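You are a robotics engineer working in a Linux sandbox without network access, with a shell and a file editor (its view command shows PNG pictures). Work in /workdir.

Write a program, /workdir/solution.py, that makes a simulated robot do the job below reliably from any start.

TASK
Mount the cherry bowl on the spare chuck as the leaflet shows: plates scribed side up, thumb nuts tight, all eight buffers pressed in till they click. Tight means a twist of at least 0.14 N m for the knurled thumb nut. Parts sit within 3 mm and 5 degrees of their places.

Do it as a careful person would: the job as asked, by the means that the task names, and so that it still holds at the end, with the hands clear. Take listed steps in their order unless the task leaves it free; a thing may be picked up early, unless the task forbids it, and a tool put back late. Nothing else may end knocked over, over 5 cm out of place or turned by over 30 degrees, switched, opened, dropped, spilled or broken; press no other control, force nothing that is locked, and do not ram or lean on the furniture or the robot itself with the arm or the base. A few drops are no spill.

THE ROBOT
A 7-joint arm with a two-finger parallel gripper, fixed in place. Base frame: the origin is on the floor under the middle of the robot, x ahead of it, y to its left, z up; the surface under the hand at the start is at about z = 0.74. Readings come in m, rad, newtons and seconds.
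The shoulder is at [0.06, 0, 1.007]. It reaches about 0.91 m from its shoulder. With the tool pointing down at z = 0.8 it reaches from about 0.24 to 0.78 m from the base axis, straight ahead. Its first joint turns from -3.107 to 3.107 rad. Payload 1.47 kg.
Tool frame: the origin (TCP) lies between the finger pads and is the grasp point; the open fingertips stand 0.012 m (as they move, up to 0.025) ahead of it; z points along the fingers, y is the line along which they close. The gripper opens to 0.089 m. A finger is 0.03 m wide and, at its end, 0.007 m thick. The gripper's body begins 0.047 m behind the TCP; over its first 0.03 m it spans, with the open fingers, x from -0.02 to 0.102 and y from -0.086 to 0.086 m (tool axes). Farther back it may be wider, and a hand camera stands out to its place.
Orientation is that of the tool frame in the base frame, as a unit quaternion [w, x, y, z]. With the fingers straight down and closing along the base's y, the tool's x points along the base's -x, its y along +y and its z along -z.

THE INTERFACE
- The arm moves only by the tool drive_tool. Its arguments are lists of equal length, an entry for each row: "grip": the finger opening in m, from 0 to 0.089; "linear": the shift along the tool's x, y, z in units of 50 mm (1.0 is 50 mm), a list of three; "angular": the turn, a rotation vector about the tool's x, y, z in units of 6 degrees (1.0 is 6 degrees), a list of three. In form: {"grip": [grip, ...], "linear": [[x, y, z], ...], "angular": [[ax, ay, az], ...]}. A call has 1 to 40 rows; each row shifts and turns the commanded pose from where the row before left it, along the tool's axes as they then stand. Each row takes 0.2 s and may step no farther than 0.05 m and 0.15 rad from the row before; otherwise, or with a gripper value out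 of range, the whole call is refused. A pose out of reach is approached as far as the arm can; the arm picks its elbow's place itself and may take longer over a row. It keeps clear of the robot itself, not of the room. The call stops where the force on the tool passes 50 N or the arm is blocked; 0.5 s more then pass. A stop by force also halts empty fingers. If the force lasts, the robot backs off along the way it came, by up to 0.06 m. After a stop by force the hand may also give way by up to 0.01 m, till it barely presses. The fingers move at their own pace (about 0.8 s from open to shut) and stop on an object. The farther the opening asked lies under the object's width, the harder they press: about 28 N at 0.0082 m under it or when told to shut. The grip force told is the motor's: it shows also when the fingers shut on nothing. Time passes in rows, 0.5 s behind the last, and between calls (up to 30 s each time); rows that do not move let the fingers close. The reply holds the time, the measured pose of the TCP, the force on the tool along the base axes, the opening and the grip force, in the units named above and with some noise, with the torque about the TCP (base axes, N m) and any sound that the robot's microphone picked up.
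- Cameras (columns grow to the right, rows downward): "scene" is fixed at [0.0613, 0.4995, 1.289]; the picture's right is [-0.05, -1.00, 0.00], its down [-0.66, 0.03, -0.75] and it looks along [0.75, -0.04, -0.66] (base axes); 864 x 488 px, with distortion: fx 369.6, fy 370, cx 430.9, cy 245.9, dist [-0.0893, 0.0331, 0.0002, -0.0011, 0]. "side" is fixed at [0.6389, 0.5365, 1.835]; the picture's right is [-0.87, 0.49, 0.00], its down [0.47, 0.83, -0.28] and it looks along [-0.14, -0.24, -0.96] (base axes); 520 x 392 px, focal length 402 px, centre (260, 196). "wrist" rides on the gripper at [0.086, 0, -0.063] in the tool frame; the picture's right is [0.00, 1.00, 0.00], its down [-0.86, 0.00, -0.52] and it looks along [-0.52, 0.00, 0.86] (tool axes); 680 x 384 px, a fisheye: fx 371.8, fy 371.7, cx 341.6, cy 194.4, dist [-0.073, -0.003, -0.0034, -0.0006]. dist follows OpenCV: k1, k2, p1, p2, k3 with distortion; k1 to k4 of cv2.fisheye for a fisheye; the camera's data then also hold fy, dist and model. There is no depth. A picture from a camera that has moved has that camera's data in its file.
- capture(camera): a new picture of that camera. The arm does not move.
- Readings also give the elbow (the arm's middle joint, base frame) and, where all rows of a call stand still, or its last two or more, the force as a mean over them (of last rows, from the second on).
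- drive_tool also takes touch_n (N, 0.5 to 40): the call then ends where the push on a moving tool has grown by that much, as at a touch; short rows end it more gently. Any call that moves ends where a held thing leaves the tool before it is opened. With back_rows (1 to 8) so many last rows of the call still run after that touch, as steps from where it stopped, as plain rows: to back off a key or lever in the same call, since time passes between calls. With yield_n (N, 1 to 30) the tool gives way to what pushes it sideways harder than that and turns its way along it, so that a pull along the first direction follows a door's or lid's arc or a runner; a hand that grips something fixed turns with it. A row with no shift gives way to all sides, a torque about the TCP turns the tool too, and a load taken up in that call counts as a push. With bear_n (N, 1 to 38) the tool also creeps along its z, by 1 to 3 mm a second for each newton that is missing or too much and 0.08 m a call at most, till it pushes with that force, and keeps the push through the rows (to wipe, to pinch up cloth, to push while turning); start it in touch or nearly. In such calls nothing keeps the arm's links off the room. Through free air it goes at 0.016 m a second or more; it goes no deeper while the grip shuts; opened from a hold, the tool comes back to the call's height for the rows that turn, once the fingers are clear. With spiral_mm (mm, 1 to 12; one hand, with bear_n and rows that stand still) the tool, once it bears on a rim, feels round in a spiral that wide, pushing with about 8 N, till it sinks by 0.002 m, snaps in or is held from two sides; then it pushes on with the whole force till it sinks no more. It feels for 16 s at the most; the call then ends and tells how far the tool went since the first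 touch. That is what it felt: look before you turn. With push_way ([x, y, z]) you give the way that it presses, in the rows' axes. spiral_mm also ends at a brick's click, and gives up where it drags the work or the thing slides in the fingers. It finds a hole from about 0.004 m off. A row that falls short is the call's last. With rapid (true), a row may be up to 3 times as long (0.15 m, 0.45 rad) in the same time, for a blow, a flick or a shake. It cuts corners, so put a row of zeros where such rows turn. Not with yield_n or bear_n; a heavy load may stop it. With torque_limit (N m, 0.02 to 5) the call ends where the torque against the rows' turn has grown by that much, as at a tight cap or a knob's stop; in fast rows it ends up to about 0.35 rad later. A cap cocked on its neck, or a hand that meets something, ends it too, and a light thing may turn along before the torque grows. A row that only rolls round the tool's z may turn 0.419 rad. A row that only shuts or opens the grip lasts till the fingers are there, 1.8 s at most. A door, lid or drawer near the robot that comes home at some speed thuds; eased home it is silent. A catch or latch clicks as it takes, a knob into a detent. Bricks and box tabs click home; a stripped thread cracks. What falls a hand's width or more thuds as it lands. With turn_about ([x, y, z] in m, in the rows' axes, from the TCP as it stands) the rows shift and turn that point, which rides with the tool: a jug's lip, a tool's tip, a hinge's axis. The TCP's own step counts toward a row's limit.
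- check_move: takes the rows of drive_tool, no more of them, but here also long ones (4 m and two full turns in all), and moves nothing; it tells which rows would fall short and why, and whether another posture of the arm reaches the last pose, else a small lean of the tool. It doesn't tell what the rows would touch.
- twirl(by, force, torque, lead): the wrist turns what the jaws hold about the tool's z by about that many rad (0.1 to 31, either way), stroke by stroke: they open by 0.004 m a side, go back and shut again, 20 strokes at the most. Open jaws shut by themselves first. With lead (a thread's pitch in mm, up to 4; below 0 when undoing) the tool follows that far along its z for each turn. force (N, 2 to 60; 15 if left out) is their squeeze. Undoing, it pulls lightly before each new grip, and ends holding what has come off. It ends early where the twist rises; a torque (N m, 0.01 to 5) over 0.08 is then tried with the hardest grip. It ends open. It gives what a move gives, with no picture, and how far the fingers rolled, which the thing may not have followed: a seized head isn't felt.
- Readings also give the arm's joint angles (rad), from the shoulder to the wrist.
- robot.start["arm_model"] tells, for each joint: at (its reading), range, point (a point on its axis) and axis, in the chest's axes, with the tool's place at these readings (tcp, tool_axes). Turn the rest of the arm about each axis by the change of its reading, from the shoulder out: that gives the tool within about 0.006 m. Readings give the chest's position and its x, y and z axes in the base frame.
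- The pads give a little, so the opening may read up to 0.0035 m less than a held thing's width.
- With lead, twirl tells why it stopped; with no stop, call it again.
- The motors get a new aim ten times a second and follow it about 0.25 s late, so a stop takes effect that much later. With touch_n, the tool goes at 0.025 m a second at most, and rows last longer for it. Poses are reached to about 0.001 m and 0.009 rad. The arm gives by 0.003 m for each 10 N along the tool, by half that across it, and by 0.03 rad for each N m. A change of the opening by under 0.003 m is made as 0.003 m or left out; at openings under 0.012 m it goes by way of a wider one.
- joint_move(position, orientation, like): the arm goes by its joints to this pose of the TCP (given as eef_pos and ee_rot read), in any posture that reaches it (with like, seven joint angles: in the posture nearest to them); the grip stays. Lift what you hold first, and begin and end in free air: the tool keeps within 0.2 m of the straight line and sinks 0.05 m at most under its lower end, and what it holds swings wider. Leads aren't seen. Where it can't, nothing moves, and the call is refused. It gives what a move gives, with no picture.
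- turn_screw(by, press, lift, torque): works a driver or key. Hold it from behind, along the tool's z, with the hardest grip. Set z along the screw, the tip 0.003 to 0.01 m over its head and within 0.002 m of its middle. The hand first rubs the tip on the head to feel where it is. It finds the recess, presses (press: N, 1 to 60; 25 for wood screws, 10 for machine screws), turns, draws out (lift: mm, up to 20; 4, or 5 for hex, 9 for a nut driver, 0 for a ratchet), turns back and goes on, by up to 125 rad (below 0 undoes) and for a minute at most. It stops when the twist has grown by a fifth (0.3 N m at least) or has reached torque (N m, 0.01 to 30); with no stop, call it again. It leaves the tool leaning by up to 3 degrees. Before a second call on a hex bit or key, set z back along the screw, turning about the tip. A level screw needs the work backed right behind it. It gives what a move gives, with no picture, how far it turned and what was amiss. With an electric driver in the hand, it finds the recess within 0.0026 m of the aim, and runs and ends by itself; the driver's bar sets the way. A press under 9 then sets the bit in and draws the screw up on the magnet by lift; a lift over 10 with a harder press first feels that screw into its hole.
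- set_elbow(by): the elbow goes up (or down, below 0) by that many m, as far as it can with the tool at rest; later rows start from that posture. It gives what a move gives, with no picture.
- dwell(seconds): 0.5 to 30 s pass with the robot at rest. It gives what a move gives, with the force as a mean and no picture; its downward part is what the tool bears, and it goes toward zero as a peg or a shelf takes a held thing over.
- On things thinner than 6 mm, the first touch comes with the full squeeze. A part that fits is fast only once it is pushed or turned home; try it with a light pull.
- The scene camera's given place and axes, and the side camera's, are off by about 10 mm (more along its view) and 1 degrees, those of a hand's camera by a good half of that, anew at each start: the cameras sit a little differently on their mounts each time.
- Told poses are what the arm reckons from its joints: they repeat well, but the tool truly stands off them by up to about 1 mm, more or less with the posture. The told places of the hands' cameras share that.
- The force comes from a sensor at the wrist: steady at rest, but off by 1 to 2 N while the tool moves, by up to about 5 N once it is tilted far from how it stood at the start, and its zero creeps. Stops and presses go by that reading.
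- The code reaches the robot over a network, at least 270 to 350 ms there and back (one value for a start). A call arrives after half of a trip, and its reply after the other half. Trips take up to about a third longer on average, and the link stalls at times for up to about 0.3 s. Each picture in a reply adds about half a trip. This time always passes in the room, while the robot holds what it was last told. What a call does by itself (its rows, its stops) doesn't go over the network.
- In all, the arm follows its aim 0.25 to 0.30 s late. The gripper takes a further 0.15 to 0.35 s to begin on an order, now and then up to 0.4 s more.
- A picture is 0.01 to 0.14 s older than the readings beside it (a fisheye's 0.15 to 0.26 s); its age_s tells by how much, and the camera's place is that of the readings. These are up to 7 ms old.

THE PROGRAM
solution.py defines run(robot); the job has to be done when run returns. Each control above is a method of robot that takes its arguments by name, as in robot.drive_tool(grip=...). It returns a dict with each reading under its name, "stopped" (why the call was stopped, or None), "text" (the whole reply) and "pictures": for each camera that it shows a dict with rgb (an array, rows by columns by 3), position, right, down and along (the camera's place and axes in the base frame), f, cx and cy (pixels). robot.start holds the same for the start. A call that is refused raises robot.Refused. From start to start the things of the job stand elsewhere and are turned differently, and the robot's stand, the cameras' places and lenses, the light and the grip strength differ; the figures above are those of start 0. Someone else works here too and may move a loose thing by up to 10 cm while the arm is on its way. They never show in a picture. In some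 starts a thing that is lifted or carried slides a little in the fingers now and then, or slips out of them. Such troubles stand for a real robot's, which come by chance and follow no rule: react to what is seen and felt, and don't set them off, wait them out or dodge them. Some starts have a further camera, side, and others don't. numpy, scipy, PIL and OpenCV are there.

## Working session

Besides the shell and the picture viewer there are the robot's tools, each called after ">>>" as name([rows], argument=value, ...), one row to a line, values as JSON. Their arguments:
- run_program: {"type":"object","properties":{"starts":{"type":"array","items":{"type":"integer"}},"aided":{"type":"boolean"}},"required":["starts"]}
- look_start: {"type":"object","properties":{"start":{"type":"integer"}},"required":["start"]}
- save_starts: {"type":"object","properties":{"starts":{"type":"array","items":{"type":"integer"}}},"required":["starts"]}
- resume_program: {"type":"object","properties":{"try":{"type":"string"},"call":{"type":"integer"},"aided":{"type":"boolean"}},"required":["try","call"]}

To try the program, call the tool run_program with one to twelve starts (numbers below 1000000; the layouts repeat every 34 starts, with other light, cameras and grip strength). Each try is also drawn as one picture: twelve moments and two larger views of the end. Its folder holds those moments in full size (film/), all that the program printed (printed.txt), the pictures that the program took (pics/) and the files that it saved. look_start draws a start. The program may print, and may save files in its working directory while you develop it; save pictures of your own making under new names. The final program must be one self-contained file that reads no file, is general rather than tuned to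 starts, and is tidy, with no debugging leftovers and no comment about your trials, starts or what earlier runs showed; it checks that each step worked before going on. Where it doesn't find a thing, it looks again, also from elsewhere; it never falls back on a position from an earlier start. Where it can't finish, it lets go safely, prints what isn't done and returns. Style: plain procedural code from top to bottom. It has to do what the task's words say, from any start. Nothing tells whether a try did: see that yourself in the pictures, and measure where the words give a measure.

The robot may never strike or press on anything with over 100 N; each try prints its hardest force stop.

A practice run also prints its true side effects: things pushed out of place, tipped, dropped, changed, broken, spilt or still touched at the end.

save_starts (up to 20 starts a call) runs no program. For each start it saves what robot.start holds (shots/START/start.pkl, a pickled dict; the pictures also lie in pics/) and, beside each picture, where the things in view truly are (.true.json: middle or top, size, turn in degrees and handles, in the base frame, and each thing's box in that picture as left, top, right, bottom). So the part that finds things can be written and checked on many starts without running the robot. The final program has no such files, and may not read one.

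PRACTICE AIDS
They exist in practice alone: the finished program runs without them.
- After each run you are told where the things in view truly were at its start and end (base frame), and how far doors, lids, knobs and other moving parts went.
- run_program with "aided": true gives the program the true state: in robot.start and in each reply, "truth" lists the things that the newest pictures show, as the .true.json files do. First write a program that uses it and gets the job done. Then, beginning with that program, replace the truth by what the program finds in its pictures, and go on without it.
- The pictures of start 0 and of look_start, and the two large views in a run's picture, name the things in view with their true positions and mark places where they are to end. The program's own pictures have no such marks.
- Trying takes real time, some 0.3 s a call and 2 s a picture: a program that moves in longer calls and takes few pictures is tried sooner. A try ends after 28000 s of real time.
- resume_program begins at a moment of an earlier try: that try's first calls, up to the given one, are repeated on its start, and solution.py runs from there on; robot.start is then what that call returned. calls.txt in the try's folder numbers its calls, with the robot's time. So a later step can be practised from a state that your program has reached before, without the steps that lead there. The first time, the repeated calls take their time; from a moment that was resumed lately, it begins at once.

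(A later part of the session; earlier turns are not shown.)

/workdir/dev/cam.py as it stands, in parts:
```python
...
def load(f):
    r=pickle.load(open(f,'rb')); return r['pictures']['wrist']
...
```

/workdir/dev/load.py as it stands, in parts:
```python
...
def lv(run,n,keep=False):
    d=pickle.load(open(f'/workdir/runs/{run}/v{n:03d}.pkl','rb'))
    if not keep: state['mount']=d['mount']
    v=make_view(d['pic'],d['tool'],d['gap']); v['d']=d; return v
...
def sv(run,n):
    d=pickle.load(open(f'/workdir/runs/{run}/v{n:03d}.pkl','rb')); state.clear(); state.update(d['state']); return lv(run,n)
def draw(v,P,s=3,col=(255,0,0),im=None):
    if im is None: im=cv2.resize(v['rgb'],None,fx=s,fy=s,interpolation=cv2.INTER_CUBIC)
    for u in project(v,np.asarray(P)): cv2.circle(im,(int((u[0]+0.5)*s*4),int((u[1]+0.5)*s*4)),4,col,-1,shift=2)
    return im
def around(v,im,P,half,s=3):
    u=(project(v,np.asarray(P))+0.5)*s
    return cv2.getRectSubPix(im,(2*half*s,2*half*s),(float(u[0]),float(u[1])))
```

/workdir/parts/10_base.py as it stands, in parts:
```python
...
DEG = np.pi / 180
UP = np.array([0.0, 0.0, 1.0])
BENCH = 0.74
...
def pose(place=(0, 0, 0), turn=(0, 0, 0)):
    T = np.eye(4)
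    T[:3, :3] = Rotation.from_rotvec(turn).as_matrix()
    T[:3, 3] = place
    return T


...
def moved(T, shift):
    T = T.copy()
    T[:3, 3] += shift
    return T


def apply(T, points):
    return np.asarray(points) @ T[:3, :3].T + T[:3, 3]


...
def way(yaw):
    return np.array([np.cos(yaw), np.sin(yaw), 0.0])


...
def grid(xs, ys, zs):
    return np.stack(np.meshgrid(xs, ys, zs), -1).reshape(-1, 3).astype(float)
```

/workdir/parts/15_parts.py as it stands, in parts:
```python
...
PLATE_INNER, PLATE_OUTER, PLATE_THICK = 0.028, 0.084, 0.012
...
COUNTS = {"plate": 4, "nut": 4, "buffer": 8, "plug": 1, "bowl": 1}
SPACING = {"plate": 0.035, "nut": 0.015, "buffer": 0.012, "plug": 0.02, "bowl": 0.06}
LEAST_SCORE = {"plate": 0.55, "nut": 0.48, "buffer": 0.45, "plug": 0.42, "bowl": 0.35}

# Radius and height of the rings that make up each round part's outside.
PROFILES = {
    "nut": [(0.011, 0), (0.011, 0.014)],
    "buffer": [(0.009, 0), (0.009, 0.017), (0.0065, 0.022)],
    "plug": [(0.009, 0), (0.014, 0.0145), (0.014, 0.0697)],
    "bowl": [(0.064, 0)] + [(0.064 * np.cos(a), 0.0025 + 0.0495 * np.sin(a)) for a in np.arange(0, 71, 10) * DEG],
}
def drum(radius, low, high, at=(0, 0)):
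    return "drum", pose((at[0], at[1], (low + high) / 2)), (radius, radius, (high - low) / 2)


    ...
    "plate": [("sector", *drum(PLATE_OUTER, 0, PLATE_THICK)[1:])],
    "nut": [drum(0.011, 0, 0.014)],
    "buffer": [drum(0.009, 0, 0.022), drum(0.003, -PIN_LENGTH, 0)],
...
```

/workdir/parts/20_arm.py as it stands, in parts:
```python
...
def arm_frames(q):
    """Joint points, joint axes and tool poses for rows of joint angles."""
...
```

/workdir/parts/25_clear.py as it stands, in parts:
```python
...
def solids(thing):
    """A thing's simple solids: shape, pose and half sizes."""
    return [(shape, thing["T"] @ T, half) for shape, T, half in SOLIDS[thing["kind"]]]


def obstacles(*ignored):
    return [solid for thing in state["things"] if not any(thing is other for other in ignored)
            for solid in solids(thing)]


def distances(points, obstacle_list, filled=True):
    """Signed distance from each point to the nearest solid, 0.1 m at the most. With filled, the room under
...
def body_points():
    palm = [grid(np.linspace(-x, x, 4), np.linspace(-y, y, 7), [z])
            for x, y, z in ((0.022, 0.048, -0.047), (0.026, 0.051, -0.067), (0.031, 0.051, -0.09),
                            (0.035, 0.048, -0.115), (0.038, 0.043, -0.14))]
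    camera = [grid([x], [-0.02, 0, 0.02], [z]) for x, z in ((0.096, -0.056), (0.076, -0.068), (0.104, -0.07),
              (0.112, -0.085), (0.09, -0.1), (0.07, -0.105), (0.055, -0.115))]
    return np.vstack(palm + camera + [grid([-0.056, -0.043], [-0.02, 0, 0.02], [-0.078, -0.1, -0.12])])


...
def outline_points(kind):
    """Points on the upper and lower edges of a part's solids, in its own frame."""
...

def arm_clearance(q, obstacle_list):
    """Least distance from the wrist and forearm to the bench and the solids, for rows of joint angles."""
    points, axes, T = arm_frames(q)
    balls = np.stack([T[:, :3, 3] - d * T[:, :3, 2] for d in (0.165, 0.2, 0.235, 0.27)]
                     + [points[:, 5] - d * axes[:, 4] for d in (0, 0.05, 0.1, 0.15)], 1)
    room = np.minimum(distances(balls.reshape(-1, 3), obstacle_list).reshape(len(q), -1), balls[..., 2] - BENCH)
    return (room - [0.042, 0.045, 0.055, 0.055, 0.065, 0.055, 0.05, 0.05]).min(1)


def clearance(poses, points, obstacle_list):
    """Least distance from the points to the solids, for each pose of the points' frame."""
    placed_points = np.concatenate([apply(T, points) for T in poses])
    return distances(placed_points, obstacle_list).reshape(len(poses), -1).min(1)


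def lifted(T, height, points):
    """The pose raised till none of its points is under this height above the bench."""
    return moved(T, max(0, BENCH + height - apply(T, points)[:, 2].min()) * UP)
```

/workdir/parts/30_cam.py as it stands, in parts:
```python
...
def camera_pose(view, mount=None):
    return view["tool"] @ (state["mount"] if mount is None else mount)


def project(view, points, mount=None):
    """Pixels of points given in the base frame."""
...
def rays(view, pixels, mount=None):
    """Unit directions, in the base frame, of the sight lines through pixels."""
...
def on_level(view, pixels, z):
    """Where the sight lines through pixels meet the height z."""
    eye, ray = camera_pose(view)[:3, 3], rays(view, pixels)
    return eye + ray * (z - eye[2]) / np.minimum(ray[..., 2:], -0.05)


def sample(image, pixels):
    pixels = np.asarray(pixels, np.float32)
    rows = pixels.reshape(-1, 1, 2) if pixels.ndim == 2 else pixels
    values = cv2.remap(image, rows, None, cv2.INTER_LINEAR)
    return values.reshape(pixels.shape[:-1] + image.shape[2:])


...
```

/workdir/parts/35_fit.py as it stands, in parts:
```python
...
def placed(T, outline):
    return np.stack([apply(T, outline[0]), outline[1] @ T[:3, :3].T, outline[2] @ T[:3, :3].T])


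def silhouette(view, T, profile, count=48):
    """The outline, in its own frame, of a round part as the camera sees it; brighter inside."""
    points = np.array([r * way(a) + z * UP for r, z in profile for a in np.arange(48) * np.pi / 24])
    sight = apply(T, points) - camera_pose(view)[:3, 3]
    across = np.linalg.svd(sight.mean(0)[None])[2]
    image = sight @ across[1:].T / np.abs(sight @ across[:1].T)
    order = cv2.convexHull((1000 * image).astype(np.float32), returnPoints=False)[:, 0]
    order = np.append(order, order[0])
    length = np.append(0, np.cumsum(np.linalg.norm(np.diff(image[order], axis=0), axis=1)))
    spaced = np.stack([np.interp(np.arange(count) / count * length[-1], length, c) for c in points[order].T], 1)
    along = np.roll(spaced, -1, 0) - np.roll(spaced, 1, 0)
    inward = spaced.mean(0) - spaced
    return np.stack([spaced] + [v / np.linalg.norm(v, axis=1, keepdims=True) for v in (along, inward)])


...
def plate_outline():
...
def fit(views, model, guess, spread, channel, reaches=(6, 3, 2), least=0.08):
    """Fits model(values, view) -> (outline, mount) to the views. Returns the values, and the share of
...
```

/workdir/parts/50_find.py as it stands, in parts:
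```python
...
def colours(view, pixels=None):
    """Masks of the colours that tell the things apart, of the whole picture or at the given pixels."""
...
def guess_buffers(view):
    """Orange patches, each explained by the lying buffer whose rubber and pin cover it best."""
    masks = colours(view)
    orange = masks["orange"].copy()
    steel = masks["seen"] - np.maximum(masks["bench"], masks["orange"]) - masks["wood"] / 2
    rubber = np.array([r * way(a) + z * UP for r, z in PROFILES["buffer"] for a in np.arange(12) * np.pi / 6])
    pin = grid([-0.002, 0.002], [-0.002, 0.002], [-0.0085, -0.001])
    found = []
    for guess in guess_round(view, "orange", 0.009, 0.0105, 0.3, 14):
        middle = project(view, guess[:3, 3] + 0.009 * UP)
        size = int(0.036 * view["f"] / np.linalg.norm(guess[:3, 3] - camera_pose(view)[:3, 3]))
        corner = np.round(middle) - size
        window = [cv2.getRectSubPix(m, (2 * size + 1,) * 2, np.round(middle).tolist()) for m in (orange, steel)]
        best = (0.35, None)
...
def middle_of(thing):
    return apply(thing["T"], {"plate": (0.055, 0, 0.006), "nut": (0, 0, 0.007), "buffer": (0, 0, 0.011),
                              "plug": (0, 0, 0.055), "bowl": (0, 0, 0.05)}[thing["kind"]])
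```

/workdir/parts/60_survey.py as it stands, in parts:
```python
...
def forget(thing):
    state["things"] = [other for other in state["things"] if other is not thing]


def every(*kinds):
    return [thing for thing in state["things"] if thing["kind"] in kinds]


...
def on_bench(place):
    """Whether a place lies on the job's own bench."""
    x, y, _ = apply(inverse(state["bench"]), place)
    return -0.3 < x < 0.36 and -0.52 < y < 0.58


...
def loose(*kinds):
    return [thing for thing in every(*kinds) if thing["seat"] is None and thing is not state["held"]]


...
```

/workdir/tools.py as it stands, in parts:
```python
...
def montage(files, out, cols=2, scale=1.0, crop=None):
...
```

View /workdir/tmp/m.png

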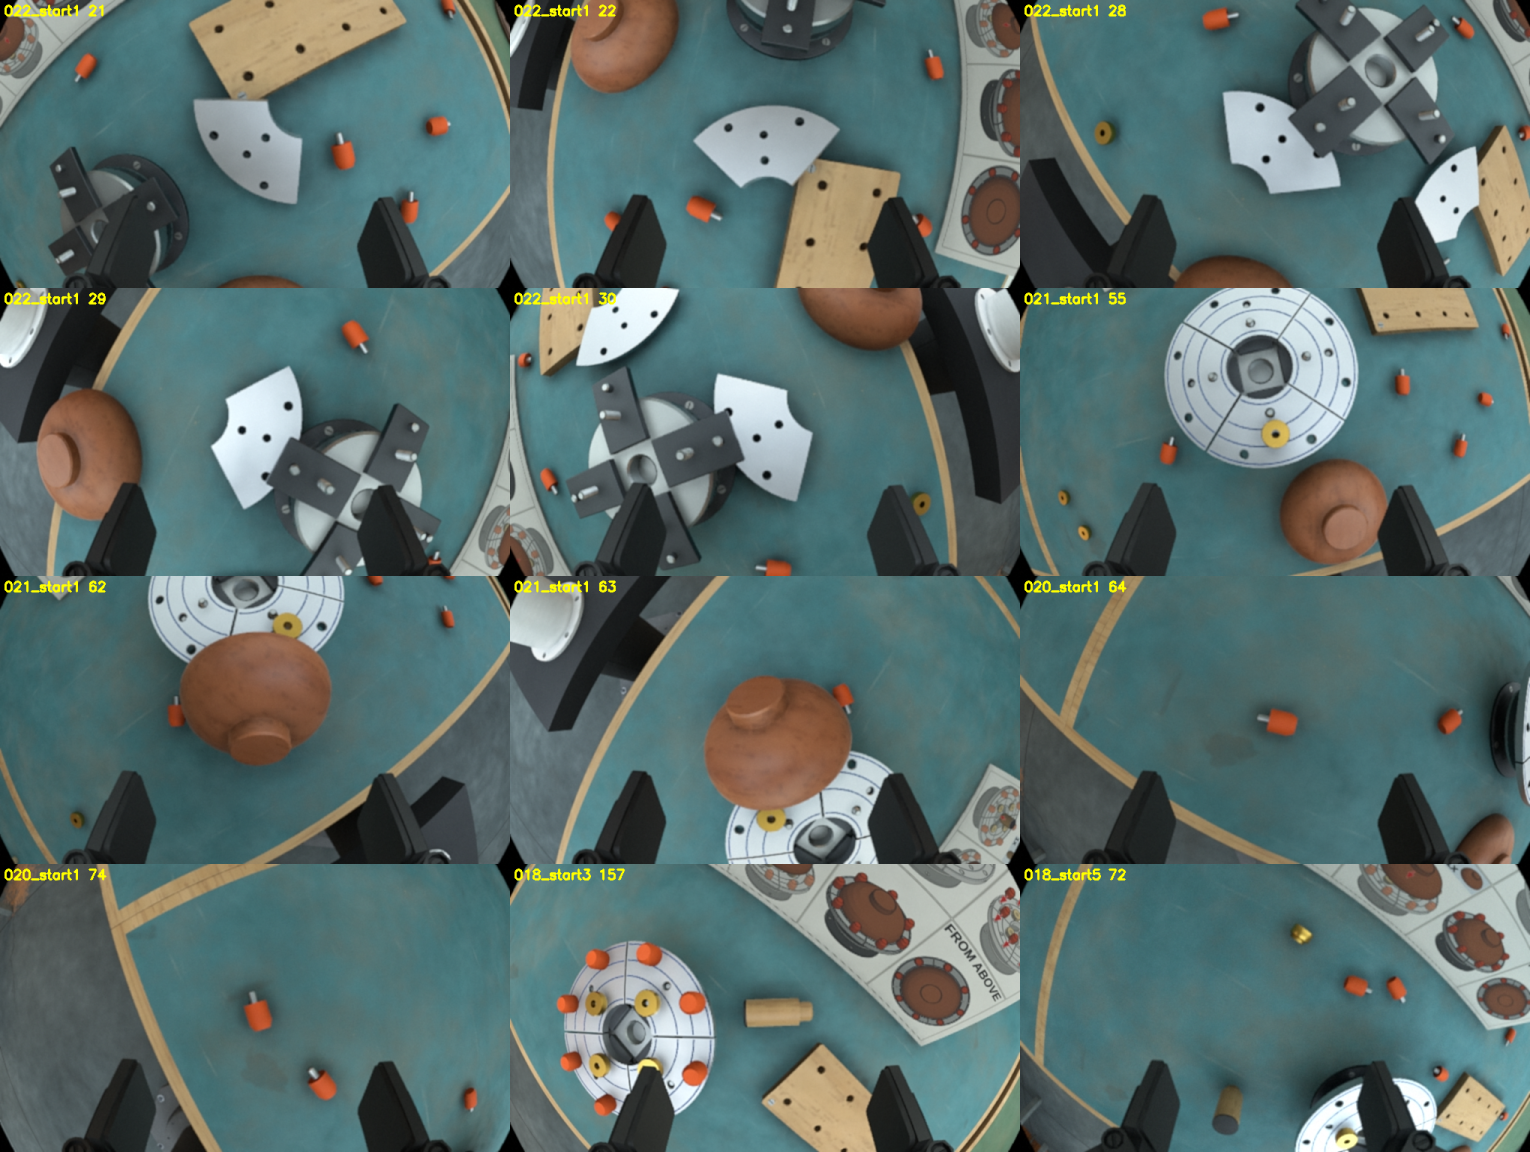

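```bash
cd /workdir; cat > tmp/a.py <<'E'
import re,glob,numpy as np,collections
np.set_printoptions(precision=2,suppress=True,linewidth=200)
D=collections.defaultdict(list)
for f in glob.glob('runs/018*/log.txt')+glob.glob('runs/017*/log.txt'):
    kind=None; prev=None
    for l in open(f):
        w=l.split()
        if len(w)<4: continue
        if w[2]=='PART': kind=w[3]; nb=0
        if w[2] in('seated','grip','hover','touch','bear','nut','top','press','spiral'):
            nums=[float(x) for x in re.findall(r'-?\d+\.?\d*(?:e-\d+)?',' '.join(w[3:]))]
            key=w[2]+' '+str(kind)
            if key=='seated buffer': nb+=1; key+=str(nb)
            D[key+' n%d'%len(nums)].append(nums)
for k in sorted(D):
    a=np.array(D[k]); print(k,len(a),'lo',np.percentile(a,2,axis=0),'md',np.median(a,0),'hi',np.percentile(a,98,axis=0))
E
python3 tmp/a.py; grep -h twirl runs/018_start1/log.txt | head -3 | cut -c1-600; cat runs/018_start3/printed.txt | tail -12 | cut -c1-400
```

```text
bear bowl n3 4 lo [ 0.58 -0.1  -0.3 ] md [ 0.86  0.26 -0.15] hi [ 1.14  0.55 -0.01]
bear buffer n3 34 lo [-0.94 -0.53  0.6 ] md [0.12 0.02 1.7 ] hi [0.9  0.64 8.97]
bear nut n3 19 lo [-0.58 -0.41  5.68] md [-0.03 -0.03  6.1 ] hi [0.53 0.77 6.36]
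bear plate n3 24 lo [-0.46 -0.5  -0.83] md [ 0.2  -0.07  0.04] hi [1.05 0.35 6.03]
bear plug n3 4 lo [ 0.21 -0.27 -5.93] md [ 0.47  0.32 -0.1 ] hi [ 1.03  0.74 -0.  ]
grip None n7 16 lo [-0.7  -0.37  0.    0.    0.    0.    0.43] md [-0.48  0.2   0.    0.    0.    0.    0.67] hi [0.1  1.   0.05 0.51 0.16 0.2  1.  ]
grip bowl n7 8 lo [-0.25 -0.43  0.    0.    0.    0.    0.31] md [-0.16  0.07  0.    0.    0.    0.    0.49] hi [ 0.23  1.06 -0.    0.   -0.    0.    0.66]
grip buffer n7 86 lo [-0.98 -1.24  0.   -0.    0.    0.    0.24] md [-0.09  0.1   0.    0.    0.    0.    0.47] hi [1.85 0.84 0.   0.   0.   0.   0.84]
grip nut n7 41 lo [-0.85 -0.16 -0.   -0.   -0.    0.    0.58] md [-0.05  0.02  0.    0.    0.    0.    0.94] hi [0.11 0.27 0.   0.   0.   0.   1.  ]
grip plate n7 52 lo [-1.4  -0.79 -1.09 -1.18 -0.66 -2.43  0.55] md [-0.24 -0.03  0.13  0.01  0.18  0.03  0.66] hi [4.6  1.03 2.65 1.38 1.42 1.71 0.77]
grip plug n7 10 lo [-0.68 -0.18  0.    0.    0.    0.    0.34] md [-0.17  0.32  0.    0.    0.    0.    0.57] hi [ 0.88  0.87  0.   -0.    0.    0.    0.7 ]
hover None n2 20 lo [0.13 0.36] md [0.44 0.74] hi [6.73 1.  ]
hover bowl n2 4 lo [0.23 0.46] md [0.26 0.81] hi [0.98 0.89]
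hover buffer n2 52 lo [0.12 0.73] md [0.49 0.77] hi [1.06 0.9 ]
hover nut n2 22 lo [0.05 0.87] md [0.32 0.98] hi [0.68 1.  ]
hover plate n2 28 lo [0.15 0.66] md [0.41 0.76] hi [0.71 0.84]
hover plug n2 6 lo [0.31 0.59] md [0.39 0.95] hi [1.42 1.  ]
nut nut n3 19 lo [-0.7  -1.08 -1.53] md [-0.21  0.11  0.6 ] hi [0.48 1.69 2.16]
press bowl n3 4 lo [ 0.47 -0.   -0.39] md [ 0.91  0.31 -0.3 ] hi [ 1.34  0.74 -0.21]
press buffer n5 55 lo [15.   -0.1  -0.56 -1.36  0.  ] md [15.    0.8   0.24 -0.66  1.  ] hi [26.    1.8   0.9   0.54  1.  ]
press plug n3 4 lo [ 0.11 -0.08 -6.03] md [ 0.37  0.27 -0.15] hi [ 0.93  0.83 -0.1 ]
seated bowl n7 4 lo [-0.82 -0.54 -0.03  0.    0.    0.    0.73] md [-0.63  0.08  0.32  0.    0.    0.    0.76] hi [-0.3   0.55  2.67  0.    0.   -0.    0.77]
seated buffer1 n7 34 lo [-2.08 -2.09 -0.35 -0.59 -2.64 -0.    0.83] md [ 0.27 -0.16  0.47  0.03  3.21  0.    0.96] hi [1.65 1.12 0.86 0.42 4.79 0.   1.  ]
seated buffer2 n7 34 lo [-0.67 -0.89 -1.9   0.   -0.   -0.    0.8 ] md [-0.15 -0.11 -0.71  0.    0.    0.    0.94] hi [0.53 0.66 0.75 0.   0.   0.   1.  ]
seated nut n7 19 lo [-0.19 -0.23 -0.04  0.    0.    0.    0.58] md [ 0.06 -0.07  0.24  0.    0.    0.    0.73] hi [ 0.28  0.22  0.85  0.   -0.   -0.    0.93]
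seated plate n7 23 lo [-0.68 -0.74  0.3  -0.79  0.19 -0.47  0.64] md [ 0.22 -0.02  1.03  0.5   0.87  0.06  0.75] hi [0.9  0.61 1.48 1.04 1.3  0.35 0.78]
seated plug n7 4 lo [-0.8  -0.49 -0.54  0.    0.    0.    0.09] md [-0.48 -0.31  0.    0.    0.    0.    0.17] hi [ 0.08  1.19  2.28 -0.   -0.    0.    0.26]
spiral buffer n3 9 lo [-0.96 -1.42  0.57] md [-0.11  0.01  1.46] hi [1.04 2.22 1.88]
spiral plate n3 2 lo [-0.75 -0.19 -1.72] md [-0.13 -0.16  0.51] hi [ 0.5  -0.13  2.75]
top buffer n3 34 lo [-0.84 -0.64 -0.09] md [0.2  0.11 0.24] hi [1.06 0.69 0.78]
touch bowl n3 4 lo [ 0.08 -0.1  -0.1 ] md [ 0.21  0.01 -0.1 ] hi [ 0.44  0.43 -0.01]
touch buffer n3 34 lo [-0.43 -0.56  1.36] md [0.1  0.02 7.46] hi [0.81 0.7  9.41]
touch nut n3 19 lo [-0.52 -0.41  5.68] md [ 0.04 -0.03  6.2 ] hi [0.6  0.77 7.42]
touch plate n3 24 lo [-0.19 -0.46 -0.44] md [0.24 0.04 0.4 ] hi [ 0.98  0.36 17.77]
touch plug n3 4 lo [-0.71 -0.28 -2.73] md [0.04 0.07 0.05] hi [0.54 0.82 0.1 ]
386 #133    twirl 0 {'by': 24, 'force': 15, 'torque': 0.22, 'lead': 1.0} [0.5453, 0.0122, 0.8497] F [-0.2, 0.0, 0.1] M [-0.03, 0.0, 0.0] gap 0.0324 0.0 q [0.3, 0.2, -0.3, 2.1, 0.1, 0.8, 2.7] ['fingers rolled: 21.118', 'strokes: 7']
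451 #134    twirl 0 {'by': 24, 'force': 15, 'torque': 0.22, 'lead': 1.0} [0.5446, 0.0124, 0.848] F [0.1, -0.1, -0.2] M [0.0, 0.06, 0.0] gap 0.0324 0.2 q [0.3, 0.2, -0.3, 2.2, 0.1, 0.8, 2.8] ['fingers rolled: 15.708', 'strokes: 6']
512 #135    twirl 0 {'by': 24, 'force': 15, 'torque': 0.22, 'lead': 1.0} [0.5446, 0.0122, 0.8475] F [-0.1, -0.3, 0.1] M [0.02, 0.03, 0.0] gap 0.0324 0.0 q [-0.0, 0.2, 0.0, 2.2, -0.0, 0.8, -0.4] ['fingers rolled: 1.71', 'strokes: 4', 'stopped: the twist at the wrist rose to the torque asked for']
Traceback (most recent call last):
  File "solution.py", line 1423, in run
    assemble(robot)
    ~~~~~~~~^^^^^^^
  File "solution.py", line 1370, in assemble
    raise Failed("%d of the %ss could not be seated" % (len(free_seats(kind)), kind))
<run_path>.Failed: 1 of the plugs could not be seated
```

```bash
cd /workdir; cp -r parts dev/parts_v3; python3 - <<'E'
import re
def sub(f,a,b,n=1):
    s=open(f).read(); assert s.count(a)>=1,(f,a); open(f,'w').write(s.replace(a,b) if n==0 else s.replace(a,b,n))
# ---- measures
f='parts/15_parts.py'
sub(f,'''SPACING = {"plate": 0.035, "nut": 0.015, "buffer": 0.012, "plug": 0.02, "bowl": 0.06}
LEAST_SCORE = {"plate": 0.55, "nut": 0.48, "buffer": 0.45, "plug": 0.42, "bowl": 0.35}
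''','''SIZES = {"plate": 0.035, "nut": 0.015, "buffer": 0.012, "plug": 0.02, "bowl": 0.06}
WIDTHS = {"plate": 0.0604, "nut": 0.022, "buffer": 0.018, "plug": 0.028, "bowl": 0.044}
COLOURS = {"plate": "pale", "nut": "brass", "buffer": "orange", "plug": "wood", "bowl": "cherry"}
LOOKALIKES = {"plate": ("chuck",), "nut": ("plug",), "buffer": ("bowl",), "plug": ("rack", "nut", "bowl"), "bowl": ()}
LEAST_SCORE = {"plate": 0.55, "nut": 0.48, "buffer": 0.45, "plug": 0.42, "bowl": 0.35}

# Degrees between a part's axis and the vertical when it lies ready to be taken to its seat.
READY = {"plate": 0, "nut": 0, "buffer": 90, "plug": 0, "bowl": 0}
FLIP = pose((0, 0, PLATE_THICK), (np.pi, 0, 0))
''')
sub(f,'"nut": [(0.011, 0), (0.011, 0.014)],','"nut": [(0.006, 0), (0.011, 0.004), (0.011, 0.014)],')
sub(f,'"nut": [drum(0.011, 0, 0.014)],','"nut": [drum(0.011, 0.004, 0.014), drum(0.006, 0, 0.004)],')
# ---- clearance
f='parts/25_clear.py'
sub(f,'''    return np.vstack(palm + camera + [grid([-0.056, -0.043], [-0.02, 0, 0.02], [-0.078, -0.1, -0.12])])
''','''    wrist = rings([(0.044, -0.165), (0.047, -0.2), (0.056, -0.235), (0.056, -0.27)], 10)
    return np.vstack(palm + camera + [grid([-0.056, -0.043], [-0.02, 0, 0.02], [-0.078, -0.1, -0.12]), wrist])
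''')
s=open(f).read()
s=s[:s.index('def arm_clearance')]+'''def arm_clearance(q, obstacle_list):
    """Least distance from the forearm to the bench and the solids, for rows of joint angles."""
    points, axes, _ = arm_frames(q)
    balls = np.stack([points[:, 5] - d * axes[:, 4] for d in (0, 0.05, 0.1, 0.15)], 1)
    room = np.minimum(distances(balls.reshape(-1, 3), obstacle_list).reshape(len(q), -1), balls[..., 2] - BENCH)
    return (room - [0.065, 0.055, 0.05, 0.05]).min(1)


def clearance(poses, points, obstacle_list, filled=True):
    """Least distance from the points to the solids, for each pose of the points' frame."""
    return distances(apply(poses, points).reshape(-1, 3), obstacle_list, filled).reshape(len(poses), -1).min(1)


def lowest(T, points):
    """Height above the bench of the lowest of the points, for a pose of their frame or for each of many."""
    return apply(T, points)[..., 2].min(-1) - BENCH


def lifted(T, height, points):
    """The pose raised till none of its points is under this height above the bench."""
    return moved(T, max(0, height - lowest(T, points)) * UP)
'''
open(f,'w').write(s)
f='parts/10_base.py'
sub(f,'''    return np.asarray(points) @ T[:3, :3].T + T[:3, 3]
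''','''    """Points given in the frame T, or in each of many frames, in the frame that T is given in."""
    return np.asarray(points) @ T[..., :3, :3].swapaxes(-1, -2) + (T[:3, 3] if T.ndim == 2 else T[:, None, :3, 3])
''')
open(f,'a').write('''

def rings(profile, count):
    """Points on circles round the z axis, given by their radii and heights."""
    return np.array([r * way(a) + z * UP for r, z in profile for a in np.arange(count) * 2 * np.pi / count])
''')
sub('parts/35_fit.py','points = np.array([r * way(a) + z * UP for r, z in profile for a in np.arange(48) * np.pi / 24])','points = rings(profile, 48)')
sub('parts/50_find.py','rubber = np.array([r * way(a) + z * UP for r, z in PROFILES["buffer"] for a in np.arange(12) * np.pi / 6])','rubber = rings(PROFILES["buffer"], 12)')
sub('parts/60_survey.py','SPACING','SIZES',0)
E
cat > parts/55_locate.py <<'E'


# ---------------------------------------------------------------- finding a part in any pose

def backdrop(view, solid_list):
    """For every third pixel, where its sight line meets the bench or comes close to one of the solids."""
    ray = rays(view, np.stack(np.indices(view["free"].shape)[::-1, 1::3, 1::3], -1))
    shape, ray = ray.shape, ray.reshape(-1, 3)
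    points, going = camera_pose(view)[:3, 3] + 0.05 * ray, np.flatnonzero(ray[:, 2] < -0.1)
    for _ in range(25):
        steps = np.minimum(distances(points[going], solid_list, False) - 0.002, (BENCH - points[going, 2]) / ray[going, 2])
        points[going] += steps[:, None] * ray[going]
        going = going[steps > 0.0005]
    return points.reshape(shape)


def strays(view, kind):
    """Rough places of the patches in a part's colour that no known thing accounts for."""
    hits = backdrop(view, obstacles())
    alike = [solid for thing in every(kind, "leaflet", "column", *LOOKALIKES[kind]) for solid in solids(thing)]
    odd = distances(hits.reshape(-1, 3), alike, False).reshape(hits.shape[:2]) > 0.005
    patches = (colours(view)[COLOURS[kind]][1::3, 1::3] > 0) & odd & (hits[..., 2] < BENCH + 0.13)
    count, labels, _, middles = cv2.connectedComponentsWithStats(np.uint8(patches))
    areas = (3 * np.linalg.norm(hits - camera_pose(view)[:3, 3], axis=2) / view["f"]) ** 2
    places = []
    for label in range(1, count):
        own = labels == label
        place = on_level(view, 3 * middles[label] + 1, np.median(hits[own, 2]) + 0.01)
        if 0.6 < areas[own].sum() / SIZES[kind] ** 2 and np.ptp(hits[own], axis=0).max() < 7 * SIZES[kind] and on_bench(place):
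            places.append(place)
    return places


def evidence(view, kind, solid_list):
    """A map that is high on a part's colour and low off it; less so where known things are behind or before it."""
    masks = colours(view)
    trust = np.where(backdrop(view, solid_list)[..., 2] < BENCH + 0.001, 1, 0.5).astype(np.float32)
    return (masks[COLOURS[kind]] - 0.5) * masks["seen"] * cv2.resize(trust, masks["seen"].shape[::-1])


def contrast(view, image, points, reach):
    """For each set of points, how much higher the image is just inside their silhouette than just outside."""
    pixels = project(view, points)
    corners = np.take_along_axis(pixels, (pixels @ rings([(1, 0)], 24)[:, :2].T).argmax(1)[..., None], 1)
    sides = np.roll(corners, -1, 1) - corners
    lengths = np.linalg.norm(sides, axis=2)
    out = reach * sides[..., ::-1] * [1, -1] / (lengths[..., None] + 1e-9)
    steps = sum(sample(image, corners + at * sides - out) - sample(image, corners + at * sides + out)
                for at in (0.17, 0.5, 0.83))
    return (steps * lengths).sum(1) / lengths.sum(1) / 3


def likeliest(views, maps, kind, place, lean, solid_list, count=120):
    """Score and pose of the part near a place, by random search: resting on the bench with its axis so many
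    degrees off the vertical, or, with lean None, in any pose in which it touches something."""
    shell = outline_points(kind) if kind == "plate" else rings(PROFILES[kind], 16)
    middle, size, random = shell.mean(0), SIZES[kind], np.random.default_rng(0)
    free = np.array([lean is None, lean is None, True])

    def frames(turns, places):
        poses = np.tile(np.eye(4), (count, 1, 1))
        poses[:, :3, :3] = turns
        poses[:, :3, 3] = places - turns @ middle
        poses[:, 2, 3] -= lowest(poses, shell) * (lean is not None)
        return poses

    def judge(poses, images, reach):
        gap = np.minimum(clearance(poses, shell, solid_list, False), lowest(poses, shell))
        seen = [contrast(view, image, apply(poses, shell), reach) for view, image in zip(views, images)]
        return np.mean(seen, 0) - 25 * np.maximum(np.abs(gap) - 0.002, 0)

    turns = Rotation.from_rotvec(random.uniform(-np.pi, np.pi, (count, 3)) * free).as_matrix()
    turns = turns @ pose(turn=(0, (lean or 0) * DEG, 0))[:3, :3]
    places = place + random.normal(0, 0.008 + 0.4 * size, (count, 3))
    for scale in np.geomspace(1, 0.08, 9):
        reach = max(2, 750 * size * scale)
        images = [cv2.GaussianBlur(image, (0, 0), reach / 1.5) for image in maps]
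        scores = judge(frames(turns, places), images, reach)
        for _ in range(12 if lean is None else 5):
            steps = scale * random.normal(size=(2, count, 3)) * random.uniform(0.1, 1, (2, count, 1))
            new_turns, new_places = Rotation.from_rotvec(0.7 * steps[0] * free).as_matrix() @ turns, places + 0.4 * size * steps[1]
            new_scores = judge(frames(new_turns, new_places), images, reach)
            better = new_scores > scores
            turns[better], places[better], scores[better] = new_turns[better], new_places[better], new_scores[better]
        order = np.argsort(-scores)
        order[-count // 4:] = order[:count // 4]
        turns, places, scores = turns[order], places[order], scores[order]
    return scores[0], frames(turns, places)[0]


def scribed(views, T):
    """Whether the upper face of a plate shows the scribed arcs."""
    polar = np.array([[r * way(a) + PLATE_THICK * UP for a in np.arange(-38, 39, 2) * DEG]
                      for r in np.arange(0.031, 0.0815, 0.0005)])
    depths = []
    for view in views:
        pixels = project(view, apply(T, polar))
        light, free = sample(view["light"], pixels), sample(view["free"], pixels)
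        dips = np.minimum(light[:-6], light[6:]) - light[3:-3]
        depths.append(np.sort(np.median(dips * (free[3:-3] > 0.99), 1))[-6:].mean())
    LOG("arcs", np.array(depths))
    return max(depths) > 0.04


def pose_in(views, kind, place, solid_list):
    """Score, pose and lean of a part that the views show near a place."""
    maps = [evidence(view, kind, solid_list) for view in views]
    near = [solid for solid in solid_list if distances(place[None], [solid], False)[0] < 0.1]
    found = [(*likeliest(views, maps, kind, place, lean, near), lean)
             for lean in ((0, None) if kind == "plate" else (0, 90, 180, None))]
    LOG("poses", kind, [(lean, round(float(score), 3)) for score, _, lean in found])
    score, T, lean = max(found, key=lambda one: one[0] - 0.04 * (one[2] is None))
    if kind == "plate":
        top, spread = T if T[2, 2] > 0 else T @ FLIP, np.array([0.003, 0.003, 0.003, 0.05, 0.05, 0.05])
        spread[2:5] *= 1 if lean is None else 1e-4
        x, _ = fit(views, lambda x, _: (placed(top @ pose(x[:3], x[3:]), plate_outline()), None), np.zeros(6), spread, "r")
        T = top @ pose(x[:3], x[3:])
        if not scribed(views, T):
            T, lean = T @ FLIP, None if lean is None else 180
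    return score, T, lean
E
cat > tmp/a.py <<'E'
exec(open('/workdir/dev/load.py').read())
import time
def LOG(*a): print('   ',*a)
ims=[]
for run,ns,kind in (('022_start1',[20,21,22,23],'plate'),('022_start1',[27,28,29,30],'plate'),('021_start1',[54,55,56,57],'nut'),('021_start1',[61,62,63,64],'bowl'),('020_start1',[63,64,65,66],'buffer'),('020_start1',[73,74,75,76],'buffer'),('018_start3',[157],'plug'),('018_start5',[72],'nut')):
    v0=sv(run,ns[0]); t0=time.time()
    if len(ns)==1:
        for t in loose(kind):
            if kind=='plug': forget(t)
    st=strays(v0,kind); print(run,ns,kind,'strays',np.round(st,3).tolist(),'%.1fs'%(time.time()-t0))
    tr=v0['d']['truth']
    if tr:
        tr=[t for t in (tr['things'] if isinstance(tr,dict) else tr) if t['name'].endswith(kind) and all(np.linalg.norm(middle_of(o)-t['centre'])>0.012 for o in every(kind))]
        print('    truth',[(t['centre'],t.get('tilt'),t.get('yaw')) for t in tr])
    if not st: continue
    views=[lv(run,n) for n in ns[1:]] or [v0]
    place=min(st,key=lambda p:np.linalg.norm(project(views[0],p)-[340,192])); t0=time.time()
    sc,T,lean=pose_in(views,kind,place,obstacles())
    print('    ->',round(sc,2),lean,middle_of({'kind':kind,'T':T}),'tilt %.1f'%(np.arccos(T[2,2])/DEG),'%.1fs'%(time.time()-t0))
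    for v in views[:2]:
        P=apply(T,outline_points(kind)); im=draw(v,P,2); h=110 if kind in('plate','bowl') else 55
        ims.append(cv2.resize(around(v,im,P.mean(0),h,2),(260,260)))
tools.montage(ims,'tmp/m.png',5,1)
E
python3 tmp/a.py
```

```text
022_start1 [20, 21, 22, 23] plate strays [[0.505, -0.122, 0.75], [0.241, -0.418, 0.75]] 0.2s
    truth [([0.504, -0.124, 0.757], 163, 102.0)]
    poses plate [(0, 0.458), (None, 0.578)]
    arcs [-0.0047 -0.0028 -0.004 ]
    -> 0.58 None [ 0.5035 -0.1219  0.7582] tilt 162.3 2.2s
022_start1 [27, 28, 29, 30] plate strays [[0.416, 0.022, 0.75]] 0.2s
    truth [([0.418, 0.019, 0.749], 174, 11.0)]
    poses plate [(0, 0.355), (None, 0.46)]
    arcs [-0.0014 -0.0019 -0.0018]
    -> 0.46 None [0.4203 0.0191 0.7515] tilt 173.7 2.9s
021_start1 [54, 55, 56, 57] nut strays [[0.449, 0.012, 0.83]] 0.2s
    truth [([0.73, 2.707, 0.011], 90, -109.0), ([0.448, 0.012, 0.825], 0, 62.0)]
    poses nut [(0, 0.132), (90, 0.177), (180, 0.173), (None, 0.373)]
    -> 0.37 None [0.4476 0.0117 0.8135] tilt 179.0 3.5s
021_start1 [61, 62, 63, 64] bowl strays [[0.42, 0.058, 0.75]] 0.1s
    truth [([0.402, 0.068, 0.807], 51, -147.0)]
    poses bowl [(0, 0.121), (90, 0.286), (180, 0.099), (None, 0.576)]
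    -> 0.58 None [0.3882 0.0752 0.8192] tilt 50.2 6.0s
020_start1 [63, 64, 65, 66] buffer strays [[0.377, 0.278, 0.75]] 0.1s
    truth [([0.376, 0.282, 0.749], 90, 14.0)]
    poses buffer [(0, 0.548), (90, 0.724), (180, 0.546), (None, 0.751)]
    -> 0.72 90 [0.3776 0.2766 0.749 ] tilt 90.0 1.0s
020_start1 [73, 74, 75, 76] buffer strays [[0.352, 0.353, 0.75]] 0.1s
    truth [([0.352, 0.357, 0.749], 90, 174.0)]
    poses buffer [(0, 0.551), (90, 0.724), (180, 0.549), (None, 0.756)]
    -> 0.72 90 [0.3517 0.3522 0.749 ] tilt 90.0 1.2s
018_start3 [157] plug strays [[0.565, 0.177, 0.75], [0.729, -0.201, 0.75]] 0.2s
    poses plug [(0, 0.331), (90, 0.69), (180, 0.37), (None, 0.742)]
    -> 0.74 None [0.5508 0.1901 0.7551] tilt 85.8 1.7s
018_start5 [72] nut strays [[0.646, 0.089, 0.75]] 0.1s
    poses nut [(0, 0.417), (90, 0.601), (180, 0.435), (None, 0.657)]
    -> 0.66 None [0.646  0.0886 0.7491] tilt 86.4 0.8s
```

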